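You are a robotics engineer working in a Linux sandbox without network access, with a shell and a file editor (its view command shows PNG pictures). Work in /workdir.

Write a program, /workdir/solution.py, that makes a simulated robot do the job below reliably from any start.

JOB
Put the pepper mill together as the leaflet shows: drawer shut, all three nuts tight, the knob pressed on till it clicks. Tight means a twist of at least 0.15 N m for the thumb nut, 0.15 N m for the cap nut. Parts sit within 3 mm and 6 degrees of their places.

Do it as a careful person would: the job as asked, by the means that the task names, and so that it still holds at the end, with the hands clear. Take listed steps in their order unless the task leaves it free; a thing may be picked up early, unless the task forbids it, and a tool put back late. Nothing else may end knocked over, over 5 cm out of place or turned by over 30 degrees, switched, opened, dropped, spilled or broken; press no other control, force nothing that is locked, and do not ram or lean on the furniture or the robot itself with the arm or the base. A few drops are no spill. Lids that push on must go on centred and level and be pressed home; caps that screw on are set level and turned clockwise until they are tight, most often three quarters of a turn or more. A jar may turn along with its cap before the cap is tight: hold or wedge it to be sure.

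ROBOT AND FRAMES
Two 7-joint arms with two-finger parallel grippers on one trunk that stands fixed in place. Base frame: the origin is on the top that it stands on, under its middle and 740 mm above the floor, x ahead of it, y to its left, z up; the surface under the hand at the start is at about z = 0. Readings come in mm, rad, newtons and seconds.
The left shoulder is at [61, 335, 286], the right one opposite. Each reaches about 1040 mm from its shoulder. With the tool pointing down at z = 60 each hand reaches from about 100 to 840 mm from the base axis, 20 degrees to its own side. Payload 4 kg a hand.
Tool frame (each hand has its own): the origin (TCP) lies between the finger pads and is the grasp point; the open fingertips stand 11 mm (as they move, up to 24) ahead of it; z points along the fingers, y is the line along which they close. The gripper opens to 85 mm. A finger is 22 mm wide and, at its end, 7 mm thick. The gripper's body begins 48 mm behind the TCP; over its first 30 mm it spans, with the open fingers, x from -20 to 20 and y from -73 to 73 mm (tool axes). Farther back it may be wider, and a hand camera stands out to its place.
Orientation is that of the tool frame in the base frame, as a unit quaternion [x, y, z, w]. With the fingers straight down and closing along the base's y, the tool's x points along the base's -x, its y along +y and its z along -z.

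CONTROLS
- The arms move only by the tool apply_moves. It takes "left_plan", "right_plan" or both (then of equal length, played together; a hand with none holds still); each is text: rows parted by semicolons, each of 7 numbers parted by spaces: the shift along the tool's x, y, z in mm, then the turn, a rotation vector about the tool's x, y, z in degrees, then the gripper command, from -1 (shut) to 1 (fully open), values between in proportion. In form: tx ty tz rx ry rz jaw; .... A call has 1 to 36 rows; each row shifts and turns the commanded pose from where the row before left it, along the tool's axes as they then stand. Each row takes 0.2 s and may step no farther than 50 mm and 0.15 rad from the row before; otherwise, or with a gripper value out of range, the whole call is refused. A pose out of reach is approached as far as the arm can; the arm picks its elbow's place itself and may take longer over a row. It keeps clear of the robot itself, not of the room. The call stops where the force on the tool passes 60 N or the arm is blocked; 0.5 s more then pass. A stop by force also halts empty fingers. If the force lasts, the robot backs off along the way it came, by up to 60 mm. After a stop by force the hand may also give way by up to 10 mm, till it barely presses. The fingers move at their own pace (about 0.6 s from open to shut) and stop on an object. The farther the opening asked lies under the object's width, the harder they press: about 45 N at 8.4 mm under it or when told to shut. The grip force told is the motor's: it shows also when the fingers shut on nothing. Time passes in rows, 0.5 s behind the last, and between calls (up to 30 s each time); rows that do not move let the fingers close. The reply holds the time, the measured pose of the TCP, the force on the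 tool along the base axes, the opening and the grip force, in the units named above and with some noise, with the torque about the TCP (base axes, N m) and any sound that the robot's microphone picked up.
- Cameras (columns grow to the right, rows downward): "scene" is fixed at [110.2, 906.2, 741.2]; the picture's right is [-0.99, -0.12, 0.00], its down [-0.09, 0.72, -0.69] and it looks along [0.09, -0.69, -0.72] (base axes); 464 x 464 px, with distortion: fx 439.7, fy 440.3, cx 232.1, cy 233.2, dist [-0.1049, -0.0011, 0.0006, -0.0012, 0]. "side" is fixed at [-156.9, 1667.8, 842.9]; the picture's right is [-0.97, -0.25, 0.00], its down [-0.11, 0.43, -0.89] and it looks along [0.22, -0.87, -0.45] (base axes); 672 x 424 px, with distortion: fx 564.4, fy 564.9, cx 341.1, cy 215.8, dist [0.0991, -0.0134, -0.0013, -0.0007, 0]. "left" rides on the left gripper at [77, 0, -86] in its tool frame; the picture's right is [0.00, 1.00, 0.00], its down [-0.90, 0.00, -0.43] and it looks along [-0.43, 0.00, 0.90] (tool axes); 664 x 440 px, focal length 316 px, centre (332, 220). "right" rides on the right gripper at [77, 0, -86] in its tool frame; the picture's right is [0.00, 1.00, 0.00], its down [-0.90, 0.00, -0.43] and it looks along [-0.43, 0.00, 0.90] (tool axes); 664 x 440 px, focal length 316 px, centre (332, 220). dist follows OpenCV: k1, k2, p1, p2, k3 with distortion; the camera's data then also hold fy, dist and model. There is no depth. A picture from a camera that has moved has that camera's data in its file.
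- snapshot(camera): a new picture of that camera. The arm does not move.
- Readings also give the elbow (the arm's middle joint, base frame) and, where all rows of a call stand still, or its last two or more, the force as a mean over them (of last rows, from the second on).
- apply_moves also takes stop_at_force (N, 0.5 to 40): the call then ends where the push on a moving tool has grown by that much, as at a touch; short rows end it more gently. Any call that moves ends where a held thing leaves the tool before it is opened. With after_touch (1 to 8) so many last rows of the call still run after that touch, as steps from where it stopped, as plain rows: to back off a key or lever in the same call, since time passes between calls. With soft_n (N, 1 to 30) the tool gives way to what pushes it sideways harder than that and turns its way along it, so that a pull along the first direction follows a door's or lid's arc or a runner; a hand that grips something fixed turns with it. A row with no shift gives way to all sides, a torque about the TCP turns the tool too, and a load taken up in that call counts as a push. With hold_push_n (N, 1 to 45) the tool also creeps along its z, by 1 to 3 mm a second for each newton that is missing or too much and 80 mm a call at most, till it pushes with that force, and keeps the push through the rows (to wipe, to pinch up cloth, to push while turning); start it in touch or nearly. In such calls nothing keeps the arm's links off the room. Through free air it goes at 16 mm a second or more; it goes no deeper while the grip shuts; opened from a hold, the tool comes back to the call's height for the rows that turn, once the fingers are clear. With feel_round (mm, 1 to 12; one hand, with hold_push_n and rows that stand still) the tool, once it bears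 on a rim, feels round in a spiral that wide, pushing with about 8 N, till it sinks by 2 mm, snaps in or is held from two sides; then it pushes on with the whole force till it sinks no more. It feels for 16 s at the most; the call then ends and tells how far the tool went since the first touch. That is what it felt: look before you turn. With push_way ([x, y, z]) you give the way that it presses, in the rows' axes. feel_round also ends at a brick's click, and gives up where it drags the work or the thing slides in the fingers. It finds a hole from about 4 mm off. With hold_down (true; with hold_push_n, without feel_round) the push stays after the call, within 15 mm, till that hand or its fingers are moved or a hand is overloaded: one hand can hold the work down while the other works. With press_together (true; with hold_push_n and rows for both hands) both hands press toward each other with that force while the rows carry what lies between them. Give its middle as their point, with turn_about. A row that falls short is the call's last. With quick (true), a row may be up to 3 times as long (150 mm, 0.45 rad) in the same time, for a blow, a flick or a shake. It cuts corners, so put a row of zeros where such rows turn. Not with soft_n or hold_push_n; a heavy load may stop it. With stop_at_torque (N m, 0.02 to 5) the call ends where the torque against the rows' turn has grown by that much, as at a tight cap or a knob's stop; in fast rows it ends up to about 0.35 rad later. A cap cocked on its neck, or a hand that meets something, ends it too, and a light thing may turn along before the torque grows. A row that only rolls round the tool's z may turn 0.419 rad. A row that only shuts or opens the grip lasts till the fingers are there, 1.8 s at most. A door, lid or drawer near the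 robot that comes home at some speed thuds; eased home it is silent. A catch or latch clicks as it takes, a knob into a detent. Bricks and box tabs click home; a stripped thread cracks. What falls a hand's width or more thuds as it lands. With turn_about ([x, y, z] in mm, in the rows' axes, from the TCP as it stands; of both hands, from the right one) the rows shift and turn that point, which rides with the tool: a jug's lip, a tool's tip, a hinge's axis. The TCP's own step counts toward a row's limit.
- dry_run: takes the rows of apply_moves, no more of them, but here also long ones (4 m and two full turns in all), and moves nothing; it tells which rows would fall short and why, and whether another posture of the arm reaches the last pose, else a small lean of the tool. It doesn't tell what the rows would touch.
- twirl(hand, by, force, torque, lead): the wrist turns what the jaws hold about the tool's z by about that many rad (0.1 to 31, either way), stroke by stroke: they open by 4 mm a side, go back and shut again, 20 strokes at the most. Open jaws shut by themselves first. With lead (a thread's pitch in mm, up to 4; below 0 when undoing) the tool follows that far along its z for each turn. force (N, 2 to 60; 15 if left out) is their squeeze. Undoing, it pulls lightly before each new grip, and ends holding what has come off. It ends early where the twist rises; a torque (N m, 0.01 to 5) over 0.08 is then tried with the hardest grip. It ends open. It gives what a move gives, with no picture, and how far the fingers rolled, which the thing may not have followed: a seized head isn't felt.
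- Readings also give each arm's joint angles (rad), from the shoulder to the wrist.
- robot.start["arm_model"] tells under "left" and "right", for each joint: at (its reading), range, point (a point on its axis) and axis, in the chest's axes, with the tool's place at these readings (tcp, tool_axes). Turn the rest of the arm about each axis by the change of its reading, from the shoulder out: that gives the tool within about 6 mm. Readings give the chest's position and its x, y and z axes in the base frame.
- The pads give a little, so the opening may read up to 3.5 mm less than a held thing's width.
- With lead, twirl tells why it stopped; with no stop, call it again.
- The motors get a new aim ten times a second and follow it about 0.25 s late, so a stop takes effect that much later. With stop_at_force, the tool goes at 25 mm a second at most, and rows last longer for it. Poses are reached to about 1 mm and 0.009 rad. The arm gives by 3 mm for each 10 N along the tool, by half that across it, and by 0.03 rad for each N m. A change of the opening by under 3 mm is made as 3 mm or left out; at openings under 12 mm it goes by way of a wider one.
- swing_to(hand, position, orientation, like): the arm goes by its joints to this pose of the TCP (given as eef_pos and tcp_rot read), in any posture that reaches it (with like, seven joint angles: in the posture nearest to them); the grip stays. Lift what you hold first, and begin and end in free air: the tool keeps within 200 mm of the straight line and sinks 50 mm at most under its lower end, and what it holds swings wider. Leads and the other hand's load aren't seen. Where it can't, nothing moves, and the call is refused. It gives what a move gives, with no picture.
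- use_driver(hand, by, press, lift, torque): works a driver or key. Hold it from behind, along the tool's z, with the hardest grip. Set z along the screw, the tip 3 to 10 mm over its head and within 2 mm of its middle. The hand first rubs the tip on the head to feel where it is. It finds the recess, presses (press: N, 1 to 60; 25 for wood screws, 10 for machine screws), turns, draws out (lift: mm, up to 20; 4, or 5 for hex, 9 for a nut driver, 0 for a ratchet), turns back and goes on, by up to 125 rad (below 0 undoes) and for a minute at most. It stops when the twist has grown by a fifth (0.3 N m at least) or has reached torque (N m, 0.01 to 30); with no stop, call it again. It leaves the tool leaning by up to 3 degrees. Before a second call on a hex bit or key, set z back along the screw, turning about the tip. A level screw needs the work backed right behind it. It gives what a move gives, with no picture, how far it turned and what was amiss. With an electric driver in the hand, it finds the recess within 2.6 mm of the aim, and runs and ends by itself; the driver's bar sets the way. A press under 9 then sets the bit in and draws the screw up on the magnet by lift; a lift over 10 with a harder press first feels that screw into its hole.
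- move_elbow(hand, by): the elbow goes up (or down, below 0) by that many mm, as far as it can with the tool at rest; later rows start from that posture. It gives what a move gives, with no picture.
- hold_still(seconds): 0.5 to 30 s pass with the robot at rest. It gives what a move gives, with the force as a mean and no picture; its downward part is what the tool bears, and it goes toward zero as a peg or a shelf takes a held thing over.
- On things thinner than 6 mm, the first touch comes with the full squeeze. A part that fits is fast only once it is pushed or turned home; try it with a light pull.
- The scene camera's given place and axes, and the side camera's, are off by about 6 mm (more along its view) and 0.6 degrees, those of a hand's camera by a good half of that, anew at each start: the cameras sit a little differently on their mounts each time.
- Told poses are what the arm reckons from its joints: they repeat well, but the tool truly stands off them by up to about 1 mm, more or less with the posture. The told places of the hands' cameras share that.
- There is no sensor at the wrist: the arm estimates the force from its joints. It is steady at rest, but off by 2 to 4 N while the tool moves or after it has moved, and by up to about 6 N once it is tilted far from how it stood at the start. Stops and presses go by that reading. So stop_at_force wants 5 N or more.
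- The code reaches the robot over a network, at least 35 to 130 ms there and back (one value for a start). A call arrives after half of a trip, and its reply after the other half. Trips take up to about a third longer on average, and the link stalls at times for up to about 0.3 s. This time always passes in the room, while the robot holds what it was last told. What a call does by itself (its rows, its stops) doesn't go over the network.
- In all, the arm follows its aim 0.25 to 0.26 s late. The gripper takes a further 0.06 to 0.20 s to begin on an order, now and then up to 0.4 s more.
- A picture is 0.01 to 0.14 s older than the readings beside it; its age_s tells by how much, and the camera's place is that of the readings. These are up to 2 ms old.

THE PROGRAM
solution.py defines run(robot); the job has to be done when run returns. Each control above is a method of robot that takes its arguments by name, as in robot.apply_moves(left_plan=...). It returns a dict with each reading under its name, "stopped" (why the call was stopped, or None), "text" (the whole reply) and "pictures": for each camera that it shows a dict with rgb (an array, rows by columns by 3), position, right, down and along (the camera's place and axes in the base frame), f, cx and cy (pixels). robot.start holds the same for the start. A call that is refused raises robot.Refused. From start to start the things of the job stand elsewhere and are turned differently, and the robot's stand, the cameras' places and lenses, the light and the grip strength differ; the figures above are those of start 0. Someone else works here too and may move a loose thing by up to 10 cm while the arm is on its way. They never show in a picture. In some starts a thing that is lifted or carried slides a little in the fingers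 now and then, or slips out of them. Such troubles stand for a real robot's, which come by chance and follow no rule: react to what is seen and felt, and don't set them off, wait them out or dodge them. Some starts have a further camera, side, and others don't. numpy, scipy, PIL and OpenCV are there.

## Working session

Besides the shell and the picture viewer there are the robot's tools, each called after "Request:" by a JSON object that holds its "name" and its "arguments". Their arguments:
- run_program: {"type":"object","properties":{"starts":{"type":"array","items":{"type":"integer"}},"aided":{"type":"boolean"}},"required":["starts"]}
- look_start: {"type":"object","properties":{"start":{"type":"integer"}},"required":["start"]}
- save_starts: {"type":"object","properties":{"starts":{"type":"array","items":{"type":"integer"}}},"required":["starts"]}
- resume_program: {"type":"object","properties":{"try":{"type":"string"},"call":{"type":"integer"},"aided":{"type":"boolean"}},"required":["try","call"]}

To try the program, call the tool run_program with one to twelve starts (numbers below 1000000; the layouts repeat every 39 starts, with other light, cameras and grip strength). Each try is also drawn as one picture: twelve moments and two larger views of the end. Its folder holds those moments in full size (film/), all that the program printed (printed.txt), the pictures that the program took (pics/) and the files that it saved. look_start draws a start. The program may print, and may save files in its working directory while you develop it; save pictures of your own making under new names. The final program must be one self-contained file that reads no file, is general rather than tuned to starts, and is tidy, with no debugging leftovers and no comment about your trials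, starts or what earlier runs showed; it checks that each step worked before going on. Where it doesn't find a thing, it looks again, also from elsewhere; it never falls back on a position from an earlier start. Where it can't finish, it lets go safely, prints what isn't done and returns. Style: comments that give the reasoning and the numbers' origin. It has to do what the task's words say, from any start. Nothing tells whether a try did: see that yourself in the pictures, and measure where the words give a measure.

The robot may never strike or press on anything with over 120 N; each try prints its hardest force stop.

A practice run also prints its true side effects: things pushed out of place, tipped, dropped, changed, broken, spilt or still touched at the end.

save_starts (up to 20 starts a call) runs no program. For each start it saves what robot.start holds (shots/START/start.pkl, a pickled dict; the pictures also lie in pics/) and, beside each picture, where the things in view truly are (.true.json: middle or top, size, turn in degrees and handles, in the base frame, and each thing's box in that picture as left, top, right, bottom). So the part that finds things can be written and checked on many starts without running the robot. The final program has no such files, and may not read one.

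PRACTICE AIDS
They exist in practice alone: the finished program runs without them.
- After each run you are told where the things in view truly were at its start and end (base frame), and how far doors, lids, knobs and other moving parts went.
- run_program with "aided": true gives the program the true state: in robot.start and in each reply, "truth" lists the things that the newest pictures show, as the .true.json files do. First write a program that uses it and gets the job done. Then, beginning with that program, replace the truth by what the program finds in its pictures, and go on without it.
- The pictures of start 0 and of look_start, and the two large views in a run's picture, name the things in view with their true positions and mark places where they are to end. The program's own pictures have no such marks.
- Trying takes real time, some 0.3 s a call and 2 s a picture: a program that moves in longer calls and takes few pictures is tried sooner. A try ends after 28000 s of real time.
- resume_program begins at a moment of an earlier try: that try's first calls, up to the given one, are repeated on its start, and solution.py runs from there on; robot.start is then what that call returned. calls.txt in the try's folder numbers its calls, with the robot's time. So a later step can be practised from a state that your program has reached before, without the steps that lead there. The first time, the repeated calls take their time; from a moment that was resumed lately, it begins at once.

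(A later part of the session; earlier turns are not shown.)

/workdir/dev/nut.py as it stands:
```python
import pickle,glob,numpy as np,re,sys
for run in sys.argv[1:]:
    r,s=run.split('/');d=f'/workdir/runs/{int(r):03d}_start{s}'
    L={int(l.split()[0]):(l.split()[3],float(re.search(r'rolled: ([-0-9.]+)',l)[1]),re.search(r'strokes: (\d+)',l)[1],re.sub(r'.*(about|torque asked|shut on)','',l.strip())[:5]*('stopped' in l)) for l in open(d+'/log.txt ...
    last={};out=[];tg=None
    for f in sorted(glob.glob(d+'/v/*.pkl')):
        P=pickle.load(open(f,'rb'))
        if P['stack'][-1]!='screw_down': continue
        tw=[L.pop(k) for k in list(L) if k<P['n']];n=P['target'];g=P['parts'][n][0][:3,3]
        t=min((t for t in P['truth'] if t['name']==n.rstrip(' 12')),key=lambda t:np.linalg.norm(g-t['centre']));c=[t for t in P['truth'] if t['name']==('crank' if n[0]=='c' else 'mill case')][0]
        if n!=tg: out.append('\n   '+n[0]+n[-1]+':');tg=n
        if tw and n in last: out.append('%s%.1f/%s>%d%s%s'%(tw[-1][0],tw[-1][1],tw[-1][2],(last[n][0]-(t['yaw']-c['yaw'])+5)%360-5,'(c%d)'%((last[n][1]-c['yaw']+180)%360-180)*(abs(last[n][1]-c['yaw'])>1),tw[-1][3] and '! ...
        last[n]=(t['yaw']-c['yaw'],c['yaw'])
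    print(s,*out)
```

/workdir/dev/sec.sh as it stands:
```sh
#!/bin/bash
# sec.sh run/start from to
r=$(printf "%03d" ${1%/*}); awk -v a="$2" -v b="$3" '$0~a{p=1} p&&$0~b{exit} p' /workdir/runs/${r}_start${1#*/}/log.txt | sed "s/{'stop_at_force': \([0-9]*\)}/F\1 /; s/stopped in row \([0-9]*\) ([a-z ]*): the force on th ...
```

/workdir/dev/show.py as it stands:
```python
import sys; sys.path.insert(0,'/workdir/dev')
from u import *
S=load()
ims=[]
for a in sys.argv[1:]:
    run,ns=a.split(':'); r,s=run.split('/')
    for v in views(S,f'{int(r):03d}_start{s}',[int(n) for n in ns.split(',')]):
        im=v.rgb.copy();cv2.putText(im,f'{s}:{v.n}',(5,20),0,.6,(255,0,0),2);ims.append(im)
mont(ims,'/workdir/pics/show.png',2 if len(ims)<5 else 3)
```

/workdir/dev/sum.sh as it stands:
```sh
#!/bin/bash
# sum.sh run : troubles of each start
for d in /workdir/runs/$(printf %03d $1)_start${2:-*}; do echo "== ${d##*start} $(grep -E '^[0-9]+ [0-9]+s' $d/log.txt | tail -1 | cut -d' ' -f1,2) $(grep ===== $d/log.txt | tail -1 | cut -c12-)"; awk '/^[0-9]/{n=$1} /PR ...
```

Request:
{"name": "run_program", "arguments": {"starts": [17,20,21,22,24,26,28,30,32,33,34,35], "aided": true}}

```text
start 17: the program ran to its end; ended at 1511 s after 601 calls; force stops 0; side effects: none; picture: runs/011_start17/film.png
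truly, at the start (base frame, mm): mill case middle [277.0, -79.0, 61.0], turned -8.0 degrees; mill drawer middle [131.0, 108.0, 20.0], turned 101.0 degrees; ring burr middle [122.0, -34.0, 11.0], turned 81.0 degrees; burr shaft middle [20.0, -215.0, 46.0], turned 131.0 degrees; hopper middle [239.0, -232.0, 15.0], turned 119.0 degrees; bridge bar middle [180.0, 300.0, 5.0], turned -97.0 degrees; spacer sleeve middle [297.0, 58.0, 9.0], turned -83.0 degrees; crank middle [350.0, -289.0, 12.0], turned 65.0 degrees; thumb nut middle [259.0, 241.0, 7.0], turned -127.0 degrees; thumb nut middle [257.0, 151.0, 7.0], turned -162.0 degrees; cap nut middle [267.0, -398.0, 10.0], turned -39.0 degrees; wooden knob middle [149.0, -349.0, 15.0], turned -61.0 degrees; leaflet middle [510.0, -171.0, 133.0], turned -91.0 degrees
truly, at the end (base frame, mm): mill case middle [278.0, -75.0, 61.0], turned -11.0 degrees; mill drawer middle [274.0, -96.0, 30.0], turned -11.0 degrees; ring burr middle [279.0, -75.0, 69.0], turned 86.0 degrees; burr shaft middle [278.0, -76.0, 102.0], turned 15.0 degrees; hopper middle [279.0, -76.0, 85.0], turned 168.0 degrees; bridge bar middle [278.0, -75.0, 105.0], turned 169.0 degrees; spacer sleeve middle [279.0, -76.0, 119.0], turned -110.0 degrees; crank middle [287.0, -110.0, 135.0], turned -75.0 degrees; thumb nut middle [323.0, -84.0, 117.0], turned -138.0 degrees; thumb nut middle [233.0, -66.0, 117.0], turned 91.0 degrees; cap nut middle [278.0, -77.0, 154.0], turned 40.0 degrees; wooden knob middle [149.0, -349.0, 15.0], turned -61.0 degrees
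fit_cap: the crank does not show
fit_cap: the crank does not show
fit_cap: the crank does not show
Stopping, as 10 tries at fit_cap have failed. Not done: cap nut, knob

start 20: the program ran to its end; ended at 2175 s after 740 calls; force stops 0; side effects: none; picture: runs/011_start20/film.png
truly, at the start (base frame, mm): mill case middle [239.0, -121.0, 61.0], turned 53.0 degrees; mill drawer middle [187.0, 59.0, 20.0], turned 115.0 degrees; ring burr middle [306.0, -452.0, 11.0], turned -24.0 degrees; burr shaft middle [413.0, -468.0, 46.0], turned -63.0 degrees; hopper middle [208.0, -422.0, 15.0], turned -37.0 degrees; bridge bar middle [422.0, 181.0, 5.0], turned 148.0 degrees; spacer sleeve middle [297.0, 54.0, 9.0], turned -86.0 degrees; crank middle [360.0, -270.0, 12.0], turned 51.0 degrees; thumb nut middle [317.0, 182.0, 7.0], turned -32.0 degrees; thumb nut middle [417.0, 266.0, 7.0], turned -54.0 degrees; cap nut middle [408.0, -360.0, 10.0], turned -36.0 degrees; wooden knob middle [266.0, -327.0, 15.0], turned -2.0 degrees; leaflet middle [566.0, -111.0, 133.0], turned -85.0 degrees
truly, at the end (base frame, mm): mill case middle [238.0, -121.0, 61.0], turned 51.0 degrees; mill drawer middle [255.0, -135.0, 30.0], turned 51.0 degrees; ring burr middle [238.0, -122.0, 69.0], turned 55.0 degrees; burr shaft middle [238.0, -121.0, 102.0], turned -48.0 degrees; hopper middle [239.0, -121.0, 85.0], turned 33.0 degrees; bridge bar middle [238.0, -122.0, 105.0], turned 51.0 degrees; spacer sleeve middle [239.0, -121.0, 119.0], turned -39.0 degrees; crank middle [260.0, -95.0, 139.0], turned 51.0 degrees; thumb nut middle [209.0, -157.0, 117.0], turned 90.0 degrees; thumb nut middle [267.0, -85.0, 117.0], turned 0.0 degrees; cap nut middle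 [239.0, -121.0, 148.0], turned -154.0 degrees; wooden knob middle [282.0, -68.0, 152.0], turned -55.0 degrees
stack: the ring burr is not where it was
fit_cap: the cap nut does not get tight

start 21: the program ran to its end; ended at 1717 s after 570 calls; force stops 0; side effects: none; picture: runs/011_start21/film.png
truly, at the start (base frame, mm): mill case middle [324.0, -129.0, 61.0], turned -87.0 degrees; mill drawer middle [196.0, 37.0, 20.0], turned 117.0 degrees; ring burr middle [380.0, -534.0, 11.0], turned 16.0 degrees; burr shaft middle [400.0, -257.0, 46.0], turned -48.0 degrees; hopper middle [179.0, -434.0, 15.0], turned 129.0 degrees; bridge bar middle [409.0, 88.0, 5.0], turned -99.0 degrees; spacer sleeve middle [339.0, 62.0, 9.0], turned 168.0 degrees; crank middle [349.0, -395.0, 12.0], turned 55.0 degrees; thumb nut middle [156.0, 232.0, 7.0], turned -177.0 degrees; thumb nut middle [293.0, 281.0, 7.0], turned -161.0 degrees; cap nut middle [321.0, -300.0, 10.0], turned -42.0 degrees; wooden knob middle [280.0, -397.0, 15.0], turned 40.0 degrees; leaflet middle [569.0, -144.0, 133.0], turned -90.0 degrees
truly, at the end (base frame, mm): mill case middle [324.0, -130.0, 61.0], turned -87.0 degrees; mill drawer middle [303.0, -132.0, 30.0], turned -87.0 degrees; ring burr middle [325.0, -130.0, 69.0], turned 124.0 degrees; burr shaft middle [325.0, -131.0, 102.0], turned -11.0 degrees; hopper middle [325.0, -130.0, 85.0], turned 131.0 degrees; bridge bar middle [324.0, -130.0, 105.0], turned -88.0 degrees; spacer sleeve middle [325.0, -131.0, 119.0], turned 100.0 degrees; crank middle [324.0, -165.0, 139.0], turned -91.0 degrees; thumb nut middle [322.0, -84.0, 117.0], turned -14.0 degrees; thumb nut middle [326.0, -176.0, 117.0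], turned -83.0 degrees; cap nut middle [325.0, -132.0, 148.0], turned -72.0 degrees; wooden knob middle [280.0, -397.0, 15.0], turned 40.0 degrees
fit_knob: the crank does not show
fit_knob: the crank does not show
fit_knob: the crank does not show
Stopping, as 10 tries at fit_knob have failed. Not done: knob

start 22: the program ran to its end; ended at 1524 s after 618 calls; force stops 0; side effects: none; picture: runs/011_start22/film.png
truly, at the start (base frame, mm): mill case middle [357.0, -273.0, 61.0], turned 5.0 degrees; mill drawer middle [298.0, -62.0, 20.0], turned -75.0 degrees; ring burr middle [392.0, -395.0, 11.0], turned 61.0 degrees; burr shaft middle [183.0, -363.0, 46.0], turned 35.0 degrees; hopper middle [132.0, -459.0, 15.0], turned 127.0 degrees; bridge bar middle [360.0, 176.0, 5.0], turned -116.0 degrees; spacer sleeve middle [360.0, 81.0, 9.0], turned 61.0 degrees; crank middle [532.0, -486.0, 12.0], turned -123.0 degrees; thumb nut middle [405.0, -31.0, 7.0], turned -73.0 degrees; thumb nut middle [275.0, 86.0, 7.0], turned -65.0 degrees; cap nut middle [217.0, -168.0, 10.0], turned 177.0 degrees; wooden knob middle [143.0, -160.0, 15.0], turned -143.0 degrees; leaflet middle [552.0, -200.0, 133.0], turned -90.0 degrees
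truly, at the end (base frame, mm): mill case middle [355.0, -266.0, 61.0], turned 4.0 degrees; mill drawer middle [356.0, -288.0, 30.0], turned 4.0 degrees; ring burr middle [355.0, -266.0, 69.0], turned 152.0 degrees; burr shaft middle [355.0, -266.0, 102.0], turned -6.0 degrees; hopper middle [355.0, -266.0, 85.0], turned -155.0 degrees; bridge bar middle [354.0, -266.0, 105.0], turned -177.0 degrees; spacer sleeve middle [355.0, -266.0, 119.0], turned -26.0 degrees; crank middle [389.0, -265.0, 139.0], turned 3.0 degrees; thumb nut middle [309.0, -269.0, 117.0], turned 141.0 degrees; thumb nut middle [401.0, -263.0, 117.0], turned -28.0 degrees; cap nut middle [356.0, -266.0, 148.0], turned 100.0 degrees; wooden knob middle [424.0, -263.0, 152.0], turned 160.0 degrees; leaflet middle [552.0, -200.0, 133.0], turned -90.0 degrees
thumb_nuts: the thumb nut 1 or a neighbour of it has been moved

start 24: the program ran to its end; ended at 1717 s after 692 calls; force stops 0; side effects: none; picture: runs/011_start24/film.png
truly, at the start (base frame, mm): mill case middle [222.0, -72.0, 61.0], turned 0.0 degrees; mill drawer middle [182.0, 69.0, 20.0], turned 92.0 degrees; ring burr middle [388.0, -53.0, 11.0], turned 40.0 degrees; burr shaft middle [216.0, -293.0, 46.0], turned 107.0 degrees; hopper middle [312.0, -205.0, 15.0], turned -171.0 degrees; bridge bar middle [386.0, 318.0, 5.0], turned 67.0 degrees; spacer sleeve middle [23.0, 193.0, 9.0], turned -10.0 degrees; crank middle [88.0, -192.0, 12.0], turned 167.0 degrees; thumb nut middle [395.0, 54.0, 7.0], turned -158.0 degrees; thumb nut middle [247.0, 322.0, 7.0], turned 116.0 degrees; cap nut middle [163.0, -323.0, 10.0], turned 134.0 degrees; wooden knob middle [301.0, -282.0, 15.0], turned -68.0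 degrees; leaflet middle [576.0, -72.0, 133.0], turned -91.0 degrees
truly, at the end (base frame, mm): mill case middle [223.0, -66.0, 61.0], turned 0.0 degrees; mill drawer middle [223.0, -87.0, 30.0], turned 0.0 degrees; ring burr middle [223.0, -66.0, 69.0], turned 90.0 degrees; burr shaft middle [223.0, -66.0, 102.0], turned -100.0 degrees; hopper middle [224.0, -67.0, 85.0], turned -156.0 degrees; bridge bar middle [223.0, -66.0, 105.0], turned 0.0 degrees; spacer sleeve middle [224.0, -66.0, 119.0], turned -150.0 degrees; crank middle [258.0, -66.0, 139.0], turned -1.0 degrees; thumb nut middle [177.0, -66.0, 117.0], turned 107.0 degrees; thumb nut middle [269.0, -66.0, 117.0], turned 57.0 degrees; cap nut middle [224.0, -66.0, 148.0], turned -172.0 degrees; wooden knob middle [293.0, -67.0, 152.0], turned -22.0 degrees
stack: the spacer has slid in the fingers
fit_crank: the crank or a neighbour of it has been moved
fit_cap: the cap nut has slipped out of the right hand

start 26: the program ran to its end; ended at 1774 s after 718 calls; force stops 0; side effects: none; picture: runs/011_start26/film.png
truly, at the start (base frame, mm): mill case middle [217.0, -204.0, 61.0], turned 155.0 degrees; mill drawer middle [129.0, -73.0, 20.0], turned -54.0 degrees; ring burr middle [394.0, -136.0, 11.0], turned -118.0 degrees; burr shaft middle [267.0, -348.0, 46.0], turned 53.0 degrees; hopper middle [416.0, -518.0, 15.0], turned 168.0 degrees; bridge bar middle [-17.0, -165.0, 5.0], turned -147.0 degrees; spacer sleeve middle [116.0, 78.0, 9.0], turned 36.0 degrees; crank middle [359.0, -302.0, 12.0], turned -95.0 degrees; thumb nut middle [277.0, -105.0, 7.0], turned -156.0 degrees; thumb nut middle [196.0, 102.0, 7.0], turned -159.0 degrees; cap nut middle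 [544.0, -255.0, 10.0], turned 72.0 degrees; wooden knob middle [498.0, -286.0, 15.0], turned 70.0 degrees; leaflet middle [498.0, 32.0, 133.0], turned -46.0 degrees
truly, at the end (base frame, mm): mill case middle [358.0, -236.0, 61.0], turned -123.0 degrees; mill drawer middle [340.0, -224.0, 30.0], turned -123.0 degrees; ring burr middle [358.0, -236.0, 69.0], turned -104.0 degrees; burr shaft middle [358.0, -237.0, 102.0], turned 51.0 degrees; hopper middle [358.0, -236.0, 85.0], turned -105.0 degrees; bridge bar middle [357.0, -236.0, 105.0], turned -123.0 degrees; spacer sleeve middle [357.0, -237.0, 119.0], turned 1.0 degrees; crank middle [340.0, -267.0, 139.0], turned -120.0 degrees; thumb nut middle [383.0, -198.0, 117.0], turned 88.0 degrees; thumb nut middle [333.0, -275.0, 117.0], turned 137.0 degrees; cap nut middle [357.0, -238.0, 148.0], turned 21.0 degrees; wooden knob middle [323.0, -298.0, 151.0], turned -172.0 degrees; leaflet middle [498.0, 32.0, 133.0], turned -46.0 degrees
slide_drawer: the drawer or a neighbour of it has been moved
slide_drawer: the drawer is not where it was
fit_knob: the knob catches 13 mm over its place

start 28: the program ran to its end; ended at 1885 s after 762 calls; force stops 0; side effects: none; picture: runs/011_start28/film.png
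truly, at the start (base frame, mm): mill case middle [341.0, -158.0, 61.0], turned -171.0 degrees; mill drawer middle [207.0, 37.0, 20.0], turned 128.0 degrees; ring burr middle [211.0, -170.0, 11.0], turned -44.0 degrees; burr shaft middle [173.0, -72.0, 46.0], turned -164.0 degrees; hopper middle [181.0, -295.0, 15.0], turned -39.0 degrees; bridge bar middle [343.0, 167.0, 5.0], turned -158.0 degrees; spacer sleeve middle [353.0, 104.0, 9.0], turned -88.0 degrees; crank middle [430.0, -428.0, 12.0], turned 21.0 degrees; thumb nut middle [432.0, 245.0, 7.0], turned -32.0 degrees; thumb nut middle [169.0, 287.0, 7.0], turned -150.0 degrees; cap nut middle [457.0, -360.0, 10.0], turned -170.0 degrees; wooden knob middle [109.0, -178.0, 15.0], turned -26.0 degrees; leaflet middle [539.0, -19.0, 133.0], turned -86.0 degrees
truly, at the end (base frame, mm): mill case middle [342.0, -165.0, 61.0], turned -175.0 degrees; mill drawer middle [340.0, -144.0, 30.0], turned -175.0 degrees; ring burr middle [342.0, -165.0, 69.0], turned -99.0 degrees; burr shaft middle [342.0, -165.0, 102.0], turned 176.0 degrees; hopper middle [342.0, -166.0, 85.0], turned -77.0 degrees; bridge bar middle [342.0, -166.0, 105.0], turned -175.0 degrees; spacer sleeve middle [341.0, -165.0, 119.0], turned -85.0 degrees; crank middle [307.0, -169.0, 139.0], turned -174.0 degrees; thumb nut middle [296.0, -170.0, 117.0], turned -106.0 degrees; thumb nut middle [388.0, -161.0, 117.0], turned 95.0 degrees; cap nut middle [340.0, -165.0, 148.0], turned -129.0 degrees; wooden knob middle [272.0, -172.0, 151.0], turned 68.0 degrees
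stack: the hopper has slipped out of the left hand
stack: the bridge catches 5 mm over its place
fit_knob: the knob does not sit as it should

start 30: the program ran to its end; ended at 1704 s after 765 calls; force stops 0; side effects: none; picture: runs/011_start30/film.png
truly, at the start (base frame, mm): mill case middle [338.0, -40.0, 61.0], turned 32.0 degrees; mill drawer middle [164.0, 65.0, 20.0], turned 154.0 degrees; ring burr middle [375.0, -429.0, 11.0], turned 167.0 degrees; burr shaft middle [463.0, -259.0, 46.0], turned 105.0 degrees; hopper middle [433.0, -135.0, 15.0], turned -37.0 degrees; bridge bar middle [238.0, -200.0, 5.0], turned 133.0 degrees; spacer sleeve middle [358.0, -158.0, 9.0], turned -41.0 degrees; crank middle [579.0, -315.0, 12.0], turned -12.0 degrees; thumb nut middle [259.0, -161.0, 7.0], turned 131.0 degrees; thumb nut middle [102.0, -46.0, 7.0], turned -48.0 degrees; cap nut middle [482.0, -400.0, 10.0], turned 14.0 degrees; wooden knob middle [528.0, -198.0, 15.0], turned 95.0 degrees; leaflet middle [497.0, 83.0, 133.0], turned -43.0 degrees
truly, at the end (base frame, mm): mill case middle [334.0, -34.0, 61.0], turned 31.0 degrees; mill drawer middle [345.0, -52.0, 30.0], turned 31.0 degrees; ring burr middle [334.0, -34.0, 69.0], turned -105.0 degrees; burr shaft middle [334.0, -34.0, 102.0], turned -159.0 degrees; hopper middle [335.0, -34.0, 85.0], turned -22.0 degrees; bridge bar middle [334.0, -35.0, 105.0], turned -149.0 degrees; spacer sleeve middle [334.0, -34.0, 119.0], turned -8.0 degrees; crank middle [363.0, -17.0, 139.0], turned 30.0 degrees; thumb nut middle [295.0, -58.0, 117.0], turned 94.0 degrees; thumb nut middle [373.0, -10.0, 117.0], turned 74.0 degrees; cap nut middle [335.0, -33.0, 148.0],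 turned -15.0 degrees; wooden knob middle [394.0, 1.0, 152.0], turned 172.0 degrees; leaflet middle [497.0, 83.0, 133.0], turned -43.0 degrees
thumb_nuts: the thumb nut 1 has slid in the fingers
stack: the spacer has slipped out of the right hand
stack: the spacer has slid in the fingers

start 32: the program ran to its end; ended at 1702 s after 931 calls; force stops 0; side effects: none; picture: runs/011_start32/film.png
truly, at the start (base frame, mm): mill case middle [379.0, -143.0, 61.0], turned 3.0 degrees; mill drawer middle [212.0, -14.0, 20.0], turned -120.0 degrees; ring burr middle [180.0, -385.0, 11.0], turned -143.0 degrees; burr shaft middle [427.0, -322.0, 46.0], turned 79.0 degrees; hopper middle [299.0, -279.0, 15.0], turned -179.0 degrees; bridge bar middle [313.0, 172.0, 5.0], turned -96.0 degrees; spacer sleeve middle [452.0, -28.0, 9.0], turned 142.0 degrees; crank middle [353.0, -457.0, 12.0], turned 137.0 degrees; thumb nut middle [453.0, 157.0, 7.0], turned 58.0 degrees; thumb nut middle [149.0, 193.0, 7.0], turned -178.0 degrees; cap nut middle [171.0, -289.0, 10.0], turned -73.0 degrees; wooden knob middle [463.0, -264.0, 15.0], turned -114.0 degrees; leaflet middle [614.0, -174.0, 133.0], turned -92.0 degrees
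truly, at the end (base frame, mm): mill case middle [380.0, -135.0, 61.0], turned 1.0 degrees; mill drawer middle [380.0, -156.0, 30.0], turned 1.0 degrees; ring burr middle [380.0, -135.0, 69.0], turned 9.0 degrees; burr shaft middle [380.0, -134.0, 102.0], turned 47.0 degrees; hopper middle [380.0, -135.0, 85.0], turned -117.0 degrees; bridge bar middle [380.0, -135.0, 105.0], turned -179.0 degrees; spacer sleeve middle [380.0, -134.0, 119.0], turned 51.0 degrees; crank middle [404.0, -109.0, 135.0], turned 47.0 degrees; thumb nut middle [426.0, -134.0, 117.0], turned 105.0 degrees; thumb nut middle [334.0, -136.0, 117.0], turned 8.0 degrees; cap nut middle [227.0, -201.0, 10.0], turned -178.0 degrees; wooden knob middle [463.0, -264.0, 15.0], turned -114.0 degrees
stack: the bridge has slipped out of the left hand
fit_cap: the cap nut has slipped out of the left hand
fit_cap: the cap nut or a neighbour of it has been moved
Stopping, as 10 tries at fit_cap have failed. Not done: cap nut, knob

start 33: the program ran to its end; ended at 2075 s after 843 calls; force stops 0; side effects: none; picture: runs/011_start33/film.png
truly, at the start (base frame, mm): mill case middle [317.0, -78.0, 61.0], turned -171.0 degrees; mill drawer middle [202.0, 302.0, 20.0], turned 103.0 degrees; ring burr middle [119.0, -112.0, 11.0], turned -95.0 degrees; burr shaft middle [324.0, -333.0, 46.0], turned 32.0 degrees; hopper middle [241.0, -347.0, 15.0], turned 83.0 degrees; bridge bar middle [353.0, 101.0, 5.0], turned 20.0 degrees; spacer sleeve middle [263.0, 72.0, 9.0], turned 61.0 degrees; crank middle [385.0, -304.0, 12.0], turned -97.0 degrees; thumb nut middle [181.0, 63.0, 7.0], turned 28.0 degrees; thumb nut middle [471.0, 377.0, 7.0], turned 15.0 degrees; cap nut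 middle [454.0, -87.0, 10.0], turned -7.0 degrees; wooden knob middle [196.0, -100.0, 15.0], turned 120.0 degrees; leaflet middle [609.0, 40.0, 133.0], turned -91.0 degrees
truly, at the end (base frame, mm): mill case middle [317.0, -77.0, 61.0], turned -173.0 degrees; mill drawer middle [315.0, -55.0, 30.0], turned -173.0 degrees; ring burr middle [318.0, -77.0, 69.0], turned -16.0 degrees; burr shaft middle [317.0, -77.0, 102.0], turned 88.0 degrees; hopper middle [318.0, -77.0, 85.0], turned 164.0 degrees; bridge bar middle [317.0, -76.0, 105.0], turned 7.0 degrees; spacer sleeve middle [316.0, -77.0, 119.0], turned 84.0 degrees; crank middle [282.0, -82.0, 139.0], turned -172.0 degrees; thumb nut middle [272.0, -82.0, 117.0], turned 117.0 degrees; thumb nut middle [363.0, -71.0, 117.0], turned -120.0 degrees; cap nut middle [315.0, -77.0, 148.0], turned -82.0 degrees; wooden knob middle [247.0, -86.0, 151.0], turned 156.0 degrees
thumb_nuts: the thumb nut 2 or a neighbour of it has been moved
fit_knob: the knob catches 13 mm over its place
fit_knob: the knob catches 13 mm over its place

start 34: the program ran to its end; ended at 1654 s after 671 calls; force stops 0; side effects: none; picture: runs/011_start34/film.png
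truly, at the start (base frame, mm): mill case middle [285.0, -187.0, 61.0], turned -129.0 degrees; mill drawer middle [190.0, 11.0, 20.0], turned -141.0 degrees; ring burr middle [149.0, -480.0, 11.0], turned -141.0 degrees; burr shaft middle [276.0, -346.0, 46.0], turned 63.0 degrees; hopper middle [93.0, -153.0, 15.0], turned -37.0 degrees; bridge bar middle [334.0, -25.0, 5.0], turned 38.0 degrees; spacer sleeve middle [187.0, 130.0, 9.0], turned -156.0 degrees; crank middle [390.0, -329.0, 12.0], turned -25.0 degrees; thumb nut middle [256.0, 182.0, 7.0], turned 166.0 degrees; thumb nut middle [495.0, 277.0, 7.0], turned 70.0 degrees; cap nut middle [467.0, -348.0, 10.0], turned 56.0 degrees; wooden knob middle [213.0, -429.0, 15.0], turned -177.0 degrees; leaflet middle [553.0, -74.0, 133.0], turned -92.0 degrees
truly, at the end (base frame, mm): mill case middle [328.0, -122.0, 61.0], turned -135.0 degrees; mill drawer middle [312.0, -107.0, 30.0], turned -135.0 degrees; ring burr middle [328.0, -122.0, 69.0], turned -135.0 degrees; burr shaft middle [327.0, -123.0, 102.0], turned 35.0 degrees; hopper middle [327.0, -123.0, 85.0], turned -38.0 degrees; bridge bar middle [328.0, -122.0, 105.0], turned 45.0 degrees; spacer sleeve middle [327.0, -123.0, 119.0], turned 175.0 degrees; crank middle [303.0, -147.0, 139.0], turned -135.0 degrees; thumb nut middle [360.0, -90.0, 117.0], turned 44.0 degrees; thumb nut middle [295.0, -155.0, 117.0], turned -12.0 degrees; cap nut middle [326.0, -124.0, 148.0], turned 45.0 degrees; wooden knob middle [272.0, -184.0, 13.0], turned -5.0 degrees
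stack: the ring burr or a neighbour of it has been moved
fit_knob: the knob is not where it was
fit_knob: the knob does not sit as it should
Stopping, as 10 tries at fit_knob have failed. Not done: knob

start 35: the program ran to its end; ended at 1855 s after 877 calls; force stops 0; side effects: none; picture: runs/011_start35/film.png
truly, at the start (base frame, mm): mill case middle [198.0, -122.0, 61.0], turned -27.0 degrees; mill drawer middle [419.0, 398.0, 20.0], turned 176.0 degrees; ring burr middle [197.0, 76.0, 11.0], turned -175.0 degrees; burr shaft middle [408.0, -86.0, 46.0], turned 46.0 degrees; hopper middle [453.0, -333.0, 15.0], turned 54.0 degrees; bridge bar middle [222.0, 176.0, 5.0], turned 114.0 degrees; spacer sleeve middle [360.0, 193.0, 9.0], turned 10.0 degrees; crank middle [359.0, -19.0, 12.0], turned 26.0 degrees; thumb nut middle [415.0, 159.0, 7.0], turned -126.0 degrees; thumb nut middle [325.0, 48.0, 7.0], turned -86.0 degrees; cap nut middle [160.0, -292.0, 10.0], turned 130.0 degrees; wooden knob middle [368.0, -327.0, 15.0], turned 57.0 degrees; leaflet middle [616.0, 39.0, 133.0], turned -86.0 degrees
truly, at the end (base frame, mm): mill case middle [360.0, -180.0, 61.0], turned -27.0 degrees; mill drawer middle [351.0, -199.0, 30.0], turned -27.0 degrees; ring burr middle [360.0, -180.0, 69.0], turned -146.0 degrees; burr shaft middle [360.0, -180.0, 102.0], turned -32.0 degrees; hopper middle [361.0, -180.0, 85.0], turned 27.0 degrees; bridge bar middle [360.0, -179.0, 105.0], turned -27.0 degrees; spacer sleeve middle [361.0, -180.0, 119.0], turned -113.0 degrees; crank middle [392.0, -193.0, 139.0], turned -23.0 degrees; thumb nut middle [401.0, -201.0, 117.0], turned -166.0 degrees; thumb nut middle [319.0, -159.0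, 117.0], turned 66.0 degrees; cap nut middle [362.0, -180.0, 148.0], turned 22.0 degrees; wooden knob middle [450.0, -325.0, 15.0], turned -152.0 degrees
make_room: the knob or a neighbour of it has been moved
fit_knob: the knob has slid in the fingers
fit_knob: the knob catches 14 mm over its place
Stopping, as 10 tries at fit_knob have failed. Not done: knob
```

```bash
cd /workdir; N=40 dev/sum.sh 11 | awk '{k=$0; sub(/^ *[0-9]+ /,"",k); if(k!=p) print; p=k}'; python3 dev/nut.py 11/{17,20,21,22,24,26,28,30,32,33,34,35}
```

```text
== 17 601 1511s fit_cap
  573 fit_cap: the crank does not show
  600 Stopping, as 10 tries at fit_cap have failed. Not done: cap nut, knob
== 20 740 2175s shut_drawer
  110 stack: the ring burr is not where it was
  207 SETTLE hopper 0.75 lean 0 [-0.3, -0.6, 0.1] 0
  638 fit_cap: the cap nut does not get tight
== 21 570 1717s fit_knob
  13 BAD spot ring burr [-504.4, 906.6, -0.0] 0 0
  542 fit_knob: the crank does not show
  569 Stopping, as 10 tries at fit_knob have failed. Not done: knob
== 22 618 1524s shut_drawer
  185 SETTLE hopper 0.79 lean 0 [0.1, -0.3, 0.3] 0
  243 thumb_nuts: the thumb nut 1 or a neighbour of it has been moved
== 24 692 1717s shut_drawer
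  382 stack: the spacer has slid in the fingers
  439 fit_crank: the crank or a neighbour of it has been moved
  514 fit_cap: the cap nut has slipped out of the right hand
  528 SETTLE cap nut 0.75 lean 0 [0.2, -1.2, -0.7] 0
== 26 718 1774s shut_drawer
  96 slide_drawer: the drawer or a neighbour of it has been moved
  103 slide_drawer: the drawer is not where it was
  626 fit_knob: the knob catches 13 mm over its place
== 28 762 1885s shut_drawer
  157 stack: the hopper has slipped out of the left hand
  169 SETTLE hopper 0.66 lean 0 [2.1, 0.9, 0.1] 0
  265 stack: the bridge catches 5 mm over its place
  655 heard: thud
  657 fit_knob: the knob does not sit as it should
  674 SETTLE knob 0.64 lean 90 [-1.6, 1.8, -0.1] 90
  719 SETTLE knob 0.88 lean 0 [0.2, -0.2, -0.2] 0
== 30 765 1704s shut_drawer
  253 SETTLE thumb nut 1 0.95 lean 0 [0.1, -0.3, 0.0] 0
  268 thumb_nuts: the thumb nut 1 has slid in the fingers
  404 heard: thud | 
  404 stack: the spacer has slipped out of the right hand
  416 SETTLE spacer 0.97 lean 0 [0.0, 0.4, -0.5] 0
  434 stack: the spacer has slid in the fingers
  575 fit_cap: the cap nut catches 13 mm over its place
== 32 931 1702s fit_cap
  13 BAD spot ring burr [-414.4, 709.4, 0.0] 0 0
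  257 stack: the bridge has slipped out of the left hand
  268 SETTLE bridge 0.98 lean 0 [0.1, -0.8, -0.0] 0
  484 fit_cap: the cap nut has slipped out of the left hand
  496 SETTLE cap nut 0.78 lean 46 [1.0, -0.4, 2.4] 162
  501 fit_cap: the cap nut or a neighbour of it has been moved
  517 fit_cap: the cap nut has slid in the fingers
  597 fit_cap: the cap nut catches 14 mm over its place
  678 fit_cap: the cap nut catches 11 mm over its place
  704 fit_cap: the cap nut has slid in the fingers
  838 fit_cap: the cap nut catches 11 mm over its place
  919 Stopping, as 10 tries at fit_cap have failed. Not done: cap nut, knob
== 33 843 2075s shut_drawer
  280 thumb_nuts: the thumb nut 2 or a neighbour of it has been moved
  666 fit_knob: the knob catches 13 mm over its place
== 34 671 1654s fit_knob
  124 stack: the ring burr or a neighbour of it has been moved
  152 SETTLE ring burr 0.86 lean 0 [-0.2, 0.8, -0.1] 0
  521 fit_knob: the knob is not where it was
  620 heard: thud
  622 fit_knob: the knob does not sit as it should
  634 SETTLE knob 0.77 lean 90 [-0.3, -0.9, -0.1] 90
  649 fit_knob: no way to move the knob
  670 Stopping, as 10 tries at fit_knob have failed. Not done: knob
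== 35 877 1855s fit_knob
  75 make_room: the knob or a neighbour of it has been moved
  429 SETTLE cap nut 0.99 lean 0 [0.0, -0.4, -0.7] 0
  547 fit_knob: the knob has slid in the fingers
  632 fit_knob: the knob catches 14 mm over its place
  648 fit_knob: the crank does not show
  743 fit_knob: the knob catches 14 mm over its place
  778 fit_knob: the knob has slid in the fingers
  865 fit_knob: the knob catches 14 mm over its place
  865 Stopping, as 10 tries at fit_knob have failed. Not done: knob
17 
   t1: l17.5/6>279 l15.7/6>181 
   t2: l17.6/6>290 l17.6/6>292 l6.4/5>237 l5.5/3>4 l5.5/3>2(c2) l5.5/3>3 l5.5/3>3 
   t1: l8.5/6>182 l5.5/3>6 l5.5/3>6 l5.5/4>6 l1.0/2>2!for
20 
   t1: l17.6/6>292 l15.6/6>174 
   t2: l17.5/6>278 l17.5/6>283 l6.8/3>232 l5.5/3>10 l5.5/3>5 l5.5/3>4 l5.5/3>3 
   t1: l8.5/4>175 l5.5/3>7 l5.5/3>3 l5.5/3>3 l5.5/3>3 
   ct: l17.5/6>275(c3) l17.5/6>276 l6.8/3>263 l5.5/3>0 l5.5/3>0 l5.5/3>0 l5.5/3>0 l5.5/3>0 l5.5/3>0 l5.5/3>0 l5.5/3>0 l5.5/3>-1(c-70)
21 
   t1: l17.3/6>268 l15.9/6>190 
   t2: l17.5/6>280 l17.5/6>277 l6.8/3>248 l5.5/3>4 l5.5/3>3 l5.5/3>2 l5.5/3>2 
   t1: l8.5/4>183 l5.5/3>8 l5.5/3>5 l5.5/3>3 l5.5/3>3 
   ct: l17.3/6>261(c3) l17.3/6>266 l7.1/3>281 l5.5/3>1 l5.5/3>0 l5.5/3>0 l5.5/3>0
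22 
   t1: r18.0/6>311 r15.2/6>155 
   t2: r18.0/6>308 r18.0/6>310 r3.4/3>192!for 
   t1: r3.3/3>221!0.28 
   ct: r18.0/6>301(c5) r18.0/6>307 r2.9/3>206!0.24
24 
   t1: l17.6/6>288 l15.6/6>172 
   t2: l17.6/6>286 l17.6/6>291 l4.4/3>224!0.27 
   t1: l8.5/4>232 l5.5/3>4 l5.5/3>3 l5.5/3>2 l5.5/3>4 
   ct: l17.6/6>279(c3) l17.6/6>285 l5.1/4>253!0.26
26 
   t1: r18.0/6>311 r15.2/6>152 
   t2: r18.0/6>311 r18.0/6>313 r3.0/3>180!0.31 
   t1: r8.5/3>245 r5.5/3>3(c2) r5.5/3>4 r5.5/3>2(c2) r5.5/3>3(c3) 
   ct: l16.9/6>243(c2) l16.9/6>246 l4.9/4>327!0.24
28 
   t1: l17.3/6>269 l15.9/6>192 
   t2: r17.8/6>302 r17.8/6>297 r3.9/3>212!for 
   t1: l8.5/4>231 l5.5/3>9 l5.5/3>4 l5.5/3>3 l5.5/3>4 
   ct: l17.3/6>262(c3) l17.3/6>266 l4.7/4>291!0.32
30 
   t1: r17.6/6>289 r15.6/6>171 
   t2: r17.8/6>298 r17.8/6>300 r3.8/4>221!for 
   t1: r2.9/3>221!0.32 
   ct: l17.6/6>279(c4) l17.6/6>284 l4.1/4>268!for
32 
   t1: r17.6/6>290 r15.6/6>172 
   t2: l17.3/6>271 l17.3/6>270 l4.0/3>264!0.27 
   t1: r2.9/3>214!0.22
33 
   t1: l17.5/6>279 l15.7/6>183 
   t2: l17.5/6>281 l17.5/6>280 l6.8/3>241 l5.5/3>4 l5.5/3>3 l5.5/3>3 l5.5/3>3 
   t1: l8.5/4>207 l5.5/3>5 l5.5/3>4 l5.5/3>3 l5.5/3>3 
   ct: l17.5/6>276(c2) l17.5/6>276 l6.8/3>253 l5.5/3>-1 l5.5/3>0 l5.5/3>0 l5.5/3>1
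34 
   t1: l17.3/6>265 l15.9/6>190 
   t2: l17.5/6>279 l17.5/6>280 l4.4/4>256!for 
   t1: l8.3/10>243(c5)!for 
   ct: l17.3/6>260(c4) l17.3/6>267 l5.4/4>306!for
35 
   t1: r17.8/6>300 r15.4/6>163 
   t2: l17.3/6>269 l17.3/6>269 l5.8/5>274!for 
   t1: r5.3/4>226!for 
   ct: r18.0/6>300(c3) r18.0/6>304 r3.6/3>198!for
```

```bash
cd /workdir; ls runs | tr '\n' ' '; cat dev/t4.py; grep -h "apply" runs/008_start*/log.txt | tail -42 | sed 's/, / /g; s/q3=.*q7/q7/' | cut -c1-170
```

```text
003_start0 004_start23 004_start29 005_start23 005_start29 005_start38 005_start6 006_start14 006_start18 006_start25 007_start14 007_start18 007_start25 008_start25 009_start0 009_start1 009_start12 009_start19 009_start27 009_start31 009_start4 009_start8 010_start10 010_start11 010_start13 010_start15 010_start16 010_start2 010_start3 010_start5 010_start7 010_start9 011_start17 011_start20 011_start21 011_start22 011_start24 011_start26 011_start28 011_start30 011_start32 011_start33 011_start34 011_start35 def main(L):
    room=L.room=Room(L);hand=room.hands[1]
    def rep(tag):
        hand.look();T=L.truth
        note(tag,[(t['name'][:9],t['centre'],t['yaw'],t['tilt']) for t in T if t['name'] in('mill case','bridge bar') or t['name']=='thumb nut' and t['centre'][2]>50])
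    def roll(a,n,dz=0,**o):
        r=hand.rows([np.r_[0,0,dz/n,0,0,a/n]]*n,**o)
        hand.aim=hand.aim@shift(z=dz)@turn(Z,np.degrees(a) if not r['stopped'] else yaw_of(inv(hand.aim)@hand.tool));return r
    hand.asked=0;mid=hand.aim.copy()
    at=lambda:np.radians(yaw_of(inv(mid)@hand.aim))
    hand.fingers(31);rep('0')
    for i in range(22):
        roll(-1.05-at(),6);hand.fingers(18.5)
        roll(2.1,6,0.33,stop_at_torque=0.3)
        hand.fingers(31)
        if i%3==2 or i>15: rep(i)
    for push in (0,25):
        roll(-.6-at(),6);hand.fingers(0)
        if push: hand.press(push,12)
        for i in range(8):
            roll(.08,2,**(dict(hold_push_n=push) if push else {}))
        hand.call('hold_still',seconds=.5);hand.call('hold_still',seconds=2);hand.fingers(31);hand.call('hold_still',seconds=.5);rep(('push',push))
    for tq in (.2,.3,.4,.6):
        roll(-.6-at(),6);hand.fingers(0);roll(.6,15,stop_at_torque=tq);hand.call('hold_still',seconds=.5);hand.fingers(31);hand.call('hold_still',seconds=.5);rep(('tq',tq))
    for tq in (.2,.35,.6):
        roll(-at(),6);hand.call('twirl',hand='right',by=1.0,force=20,torque=tq,lead=1);hand.aim=hand.tool;rep(('tw',tq))
123 429s apply r [214.1 -102.6 129.9] yaw83.1 tilt0.2 F[2.9 -1.5 -1.4] Tz-0.01 w0.0 q7=0.91 
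126 434s apply r [214.1 -102.5 129.9] yaw83.2 tilt0.2 F[2.9 -1.6 -1.6] Tz-0.01 w31.0 q7=0.91 
128 436s apply r [214.1 -102.5 129.9] yaw83.2 tilt0.2 F[2.8 -1.5 -1.7] Tz-0.01 w31.0 q7=0.91 
130 438s apply r [214.6 -102.0 130.3] yaw119.7 tilt0.1 F[1.7 -1.4 -2.9] Tz-0.18 w31.0 q7=1.45 
131 439s apply r [214.5 -102.2 130.1] yaw119.7 tilt0.1 F[1.4 -1.5 -2.8] Tz-0.15 w0.0 q7=1.45 
132 442s apply r {'hold_push_n': 25}[213.8 -102.2 60.0] yaw119.7 tilt0.3 F[0.5 -0.9 0.6] Tz-0.01 w0.0 q7=1.70 
133 443s apply r {'hold_push_n': 25}[213.8 -102.2 49.0] yaw115.3 tilt0.1 F[0.8 -2.0 3.1] Tz0.10 w0.0 q7=1.69 
134 444s apply r {'hold_push_n': 25}[213.4 -100.3 48.2] yaw111.0 tilt1.5 F[-5.2 0.0 22.8] Tz0.09 w0.0 q7=1.65 
135 445s apply r {'hold_push_n': 25}[212.7 -98.8 48.4] yaw106.8 tilt1.5 F[-9.0 1.5 27.2] Tz0.08 w0.0 q7=1.60 
136 446s apply r {'hold_push_n': 25}[212.2 -97.8 48.3] yaw102.7 tilt1.8 F[-9.2 5.2 25.7] Tz0.09 w0.0 q7=1.55 
137 447s apply r {'hold_push_n': 25}[212.3 -96.2 48.4] yaw98.6 tilt2.1 F[-9.3 7.1 21.2] Tz0.71 w0.0 q7=1.49 
138 448s apply r {'hold_push_n': 25}[211.5 -95.7 48.5] yaw94.2 tilt2.4 F[-11.3 6.7 23.0] Tz0.77 w0.0 q7=1.45 
139 449s apply r {'hold_push_n': 25}[212.7 -95.8 49.1] yaw89.4 tilt3.1 F[-10.3 5.5 24.9] Tz0.71 w0.0 q7=1.41 
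140 450s apply r {'hold_push_n': 25}[213.0 -96.2 49.7] yaw85.3 tilt3.4 F[-8.9 5.0 25.4] Tz0.82 w0.0 q7=1.36 
143 455s apply r [212.8 -96.5 49.8] yaw84.8 tilt3.2 F[-9.1 4.5 24.7] Tz0.91 w31.0 q7=1.36 
145 457s apply r [212.8 -96.5 49.7] yaw84.8 tilt3.2 F[-9.3 4.2 24.5] Tz0.90 w31.0 q7=1.36 
147 459s apply r [214.6 -105.6 39.6] yaw119.1 tilt0.6 F[4.1 -8.0 1.8] Tz-0.39 w31.0 q7=1.72 
148 460s apply r [214.1 -102.8 38.5] yaw120.0 tilt0.3 F[2.3 -2.0 -0.7] Tz0.07 w0.0 q7=1.72 
149 463s apply r {'stop_at_torque': 0.2}[210.6 -102.6 39.0] yaw95.8 tilt0.8 F[0.0 -1.1 -1.3] Tz-0.02 w0.0 q7=1.45 !! stopped in row 13 (right hand): the torque grew by th
151 466s apply r [210.8 -102.7 39.1] yaw95.7 tilt0.8 F[-1.2 -1.0 -1.9] Tz0.11 w31.0 q7=1.45 
153 467s apply r [210.9 -102.5 39.1] yaw95.7 tilt0.8 F[-1.4 -0.7 -1.8] Tz0.10 w31.0 q7=1.45 
155 469s apply r [212.1 -104.6 39.8] yaw118.6 tilt0.6 F[3.2 -4.8 0.6] Tz-0.47 w31.0 q7=1.69 
156 471s apply r [211.5 -101.7 39.7] yaw119.1 tilt0.6 F[1.3 -1.0 -1.0] Tz0.02 w0.0 q7=1.69 
157 474s apply r {'stop_at_torque': 0.3}[208.5 -102.2 39.8] yaw92.6 tilt1.3 F[-1.0 -1.7 -0.9] Tz0.34 w0.0 q7=1.41 !! stopped in row 14 (right hand): the torque grew by th
159 476s apply r [208.7 -102.3 40.3] yaw92.8 tilt1.3 F[-1.0 -1.1 -1.5] Tz0.21 w31.0 q7=1.40 
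161 478s apply r [208.6 -102.5 40.3] yaw92.6 tilt1.3 F[-0.9 -1.1 -1.4] Tz0.20 w31.0 q7=1.41 
163 480s apply r [209.1 -103.9 40.1] yaw119.5 tilt0.9 F[1.6 -4.3 -1.5] Tz-0.25 w31.0 q7=1.68 
164 481s apply r [208.9 -102.2 40.1] yaw119.5 tilt0.9 F[1.6 -1.3 -0.7] Tz0.04 w0.0 q7=1.68 
165 485s apply r {'stop_at_torque': 0.4}[206.7 -102.1 40.5] yaw91.3 tilt1.6 F[-0.9 -1.4 -0.5] Tz0.06 w0.0 q7=1.36 !! stopped in row 14 (right hand): the torque grew by th
167 487s apply r [206.1 -102.3 40.7] yaw91.1 tilt1.3 F[-1.3 -1.5 -0.3] Tz0.24 w31.0 q7=1.36 
169 489s apply r [206.2 -102.3 40.7] yaw91.1 tilt1.3 F[-1.2 -1.3 -0.1] Tz0.25 w31.0 q7=1.36 
171 491s apply r [207.3 -103.5 40.5] yaw119.3 tilt0.9 F[2.9 -5.1 0.6] Tz-0.30 w31.0 q7=1.66 
172 492s apply r [206.8 -102.2 40.2] yaw119.3 tilt1.0 F[2.0 -1.7 -0.6] Tz-0.20 w0.0 q7=1.66 
173 496s apply r {'stop_at_torque': 0.6}[204.2 -101.7 40.3] yaw89.4 tilt1.9 F[0.0 -2.2 -2.6] Tz0.37 w0.0 q7=1.32 !! stopped in row 15 (right hand): the torque grew by the
175 498s apply r [204.5 -101.4 40.1] yaw89.4 tilt2.1 F[-0.5 -1.6 -2.3] Tz0.36 w31.0 q7=1.33 
177 500s apply r [204.5 -101.4 40.1] yaw89.4 tilt2.1 F[-0.7 -2.0 -2.3] Tz0.37 w31.0 q7=1.33 
179 502s apply r [203.7 -101.4 41.7] yaw85.9 tilt1.9 F[-1.9 -2.6 -1.7] Tz0.26 w31.0 q7=1.28 
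181 505s apply r [202.6 -101.9 41.5] yaw86.7 tilt3.3 F[1.4 -2.0 -1.9] Tz-0.14 w31.0 q7=1.27 
183 507s apply r [202.6 -101.9 41.6] yaw85.7 tilt3.3 F[1.3 -2.2 -1.7] Tz-0.11 w31.0 q7=1.25 
185 511s apply r [202.6 -101.9 41.6] yaw85.7 tilt3.3 F[1.3 -2.0 -1.9] Tz-0.12 w31.0 q7=1.26 
187 513s apply r [202.5 -101.9 41.7] yaw85.3 tilt3.4 F[1.1 -2.0 -1.8] Tz-0.07 w31.0 q7=1.25 
189 517s apply r [202.5 -101.5 41.3] yaw85.2 tilt3.5 F[1.9 -2.2 -1.8] Tz-0.07 w31.0 q7=1.25 
```

```bash
cd /workdir; python3 dev/show.py 11/17:573 11/21:542 11/35:648 11/21:13; dev/sec.sh 11/17 '^560 ' '^577 ' | grep '#'; echo;  dev/sec.sh 11/21 '^520 ' '^546 ' | grep '#'; echo; dev/sec.sh 11/20 '===== fit_cap' '===== fit_knob' | grep -E 'fitted|PRINT' | cut -c1-120
```

```text
   # load cap nut True 0.91 0.93 [0.08 -0.03 0.01] [0.01 0.0 0.0] before [0.5 0.5 0.5] 0 after [0.6 0.5 0.5]
   # case [0.96 0.0] moved [0.25 0.23 -0.04] [0.3 0.3 -0.5] [-0.38 -0.04]
   # case [0.94] moved [-0.08 -0.11 0.05] [0.2 0.2 -0.5] [-0.38 -0.04]
   # fitted cap nut 0.96 [1.17 -1.44 0.65 1.74 -0.38 0.01] true off [0.2 -2.2 0.5] 1
   # case [0.92] moved [-0.1 -0.41 -0.12] [0.0 -0.2 -0.5] [-0.38 -0.04]
   # fitted crank 0.37 None true off [-1.5 -3.2 -4.0] 10
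   # fitted crank 0.36 None true off [-1.5 -3.2 -4.0] 10
   # PRINT fit_cap: the crank does not show
   # case [0.91] moved [-0.02 0.01 0.01] [0.0 -0.2 -0.5] [-0.38 -0.04]
   # fitted crank 0.32 None true off [-1.5 -3.2 -4.0] 10
   # fitted crank 0.36 None true off [-1.5 -3.2 -4.0] 10
   # PRINT fit_cap: the crank does not show

   # case [0.92] moved [-0.01 0.06 -0.08] [-0.3 -0.2 -0.5] [0.41 -0.63]
   # fitted cap nut 0.95 [1.67 0.89 1.09 -0.0 0.0 0.0] true off [1.9 -1.4 2.5] 2
   # case [0.89] moved [-0.1 0.17 0.09] [-0.2 -0.0 -0.5] [0.41 -0.63]
   # fitted cap nut 0.96 [1.72 0.87 0.92 -0.0 0.0 0.0] true off [1.8 -1.5 2.5] 2
   # ===== fit_knob
   # case [0.92] moved [-0.18 0.26 -0.02] [0.1 0.1 -0.5] [0.41 -0.63]
   # fitted crank 0.43 None true off [-1.3 -1.3 -0.0] 2
   # fitted crank 0.42 None true off [-1.3 -1.3 -0.0] 2
   # PRINT fit_knob: the crank does not show
   # case [0.91] moved [0.0 -0.01 -0.01] [0.1 0.1 -0.5] [0.41 -0.63]
   # fitted crank 0.43 None true off [-1.3 -1.3 -0.0] 2
   # fitted crank 0.45 None true off [-1.3 -1.3 -0.0] 2
   # PRINT fit_knob: the crank does not show

   # fitted cap nut 0.94 [-0.17 1.05 -0.23 -2.32 0.94 -0.04] true off [-1.4 1.1 0.6] 1
   # fitted crank 0.92 [0.87 0.04 0.82 0.1 9.3 0.69] true off [-0.9 1.1 -4.0] 10
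   # fitted cap nut 0.97 [0.78 0.79 0.46 -0.0 0.0 -0.0] true off [-1.2 1.5 0.6] 1
   # fitted cap nut 0.96 [0.38 0.79 3.2 -0.0 0.0 -0.0] true off [-1.5 0.2 2.3] 1
   # fitted cap nut 0.96 [0.59 0.44 2.53 -0.0 0.0 -0.0] true off [-1.2 0.2 2.1] 1
   # fitted cap nut 0.9 [0.96 1.12 3.2 -0.0 0.0 0.0] true off [-1.1 1.4 2.5] 2
   # fitted cap nut 0.99 [0.56 0.84 2.96 -0.0 0.0 -0.0] true off [-1.3 0.5 2.5] 1
   # fitted cap nut 1.0 [0.46 0.67 3.5 -0.0 0.0 -0.0] true off [-1.1 0.5 2.5] 1
   # fitted cap nut 0.97 [0.38 0.57 3.42 -0.0 0.0 0.0] true off [-1.1 0.3 2.5] 1
   # fitted cap nut 1.0 [0.49 0.76 3.21 -0.0 0.0 -0.0] true off [-1.3 0.3 2.5] 1
   # fitted cap nut 0.97 [0.46 0.75 3.13 -0.0 0.0 -0.0] true off [-0.9 0.3 2.5] 1
   # fitted cap nut 0.96 [0.63 0.87 3.39 -0.0 0.0 -0.0] true off [-2.0 0.5 2.5] 2
   # fitted cap nut 1.0 [0.44 0.65 3.39 -0.0 0.0 -0.0] true off [-1.0 0.3 2.5] 1
   # fitted cap nut 0.97 [0.41 0.57 3.25 -0.0 0.0 -0.0] true off [-0.9 0.4 2.5] 1
   # PRINT fit_cap: the cap nut does not get tight
   # fitted crank 0.95 [0.93 0.62 0.77 0.01 0.61 -3.56] true off [0.8 1.5 -0.0] 1
   # fitted crank 0.19 None true off [-24.4 -30.6 1.0] 1
   # fitted crank 0.98 [1.02 0.39 1.26 0.02 0.13 70.44] true off [-24.4 -30.6 1.0] 1
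   # fitted cap nut 1.0 [0.53 0.65 2.67 -0.0 0.0 -0.0] true off [-0.9 0.3 2.5] 1
```

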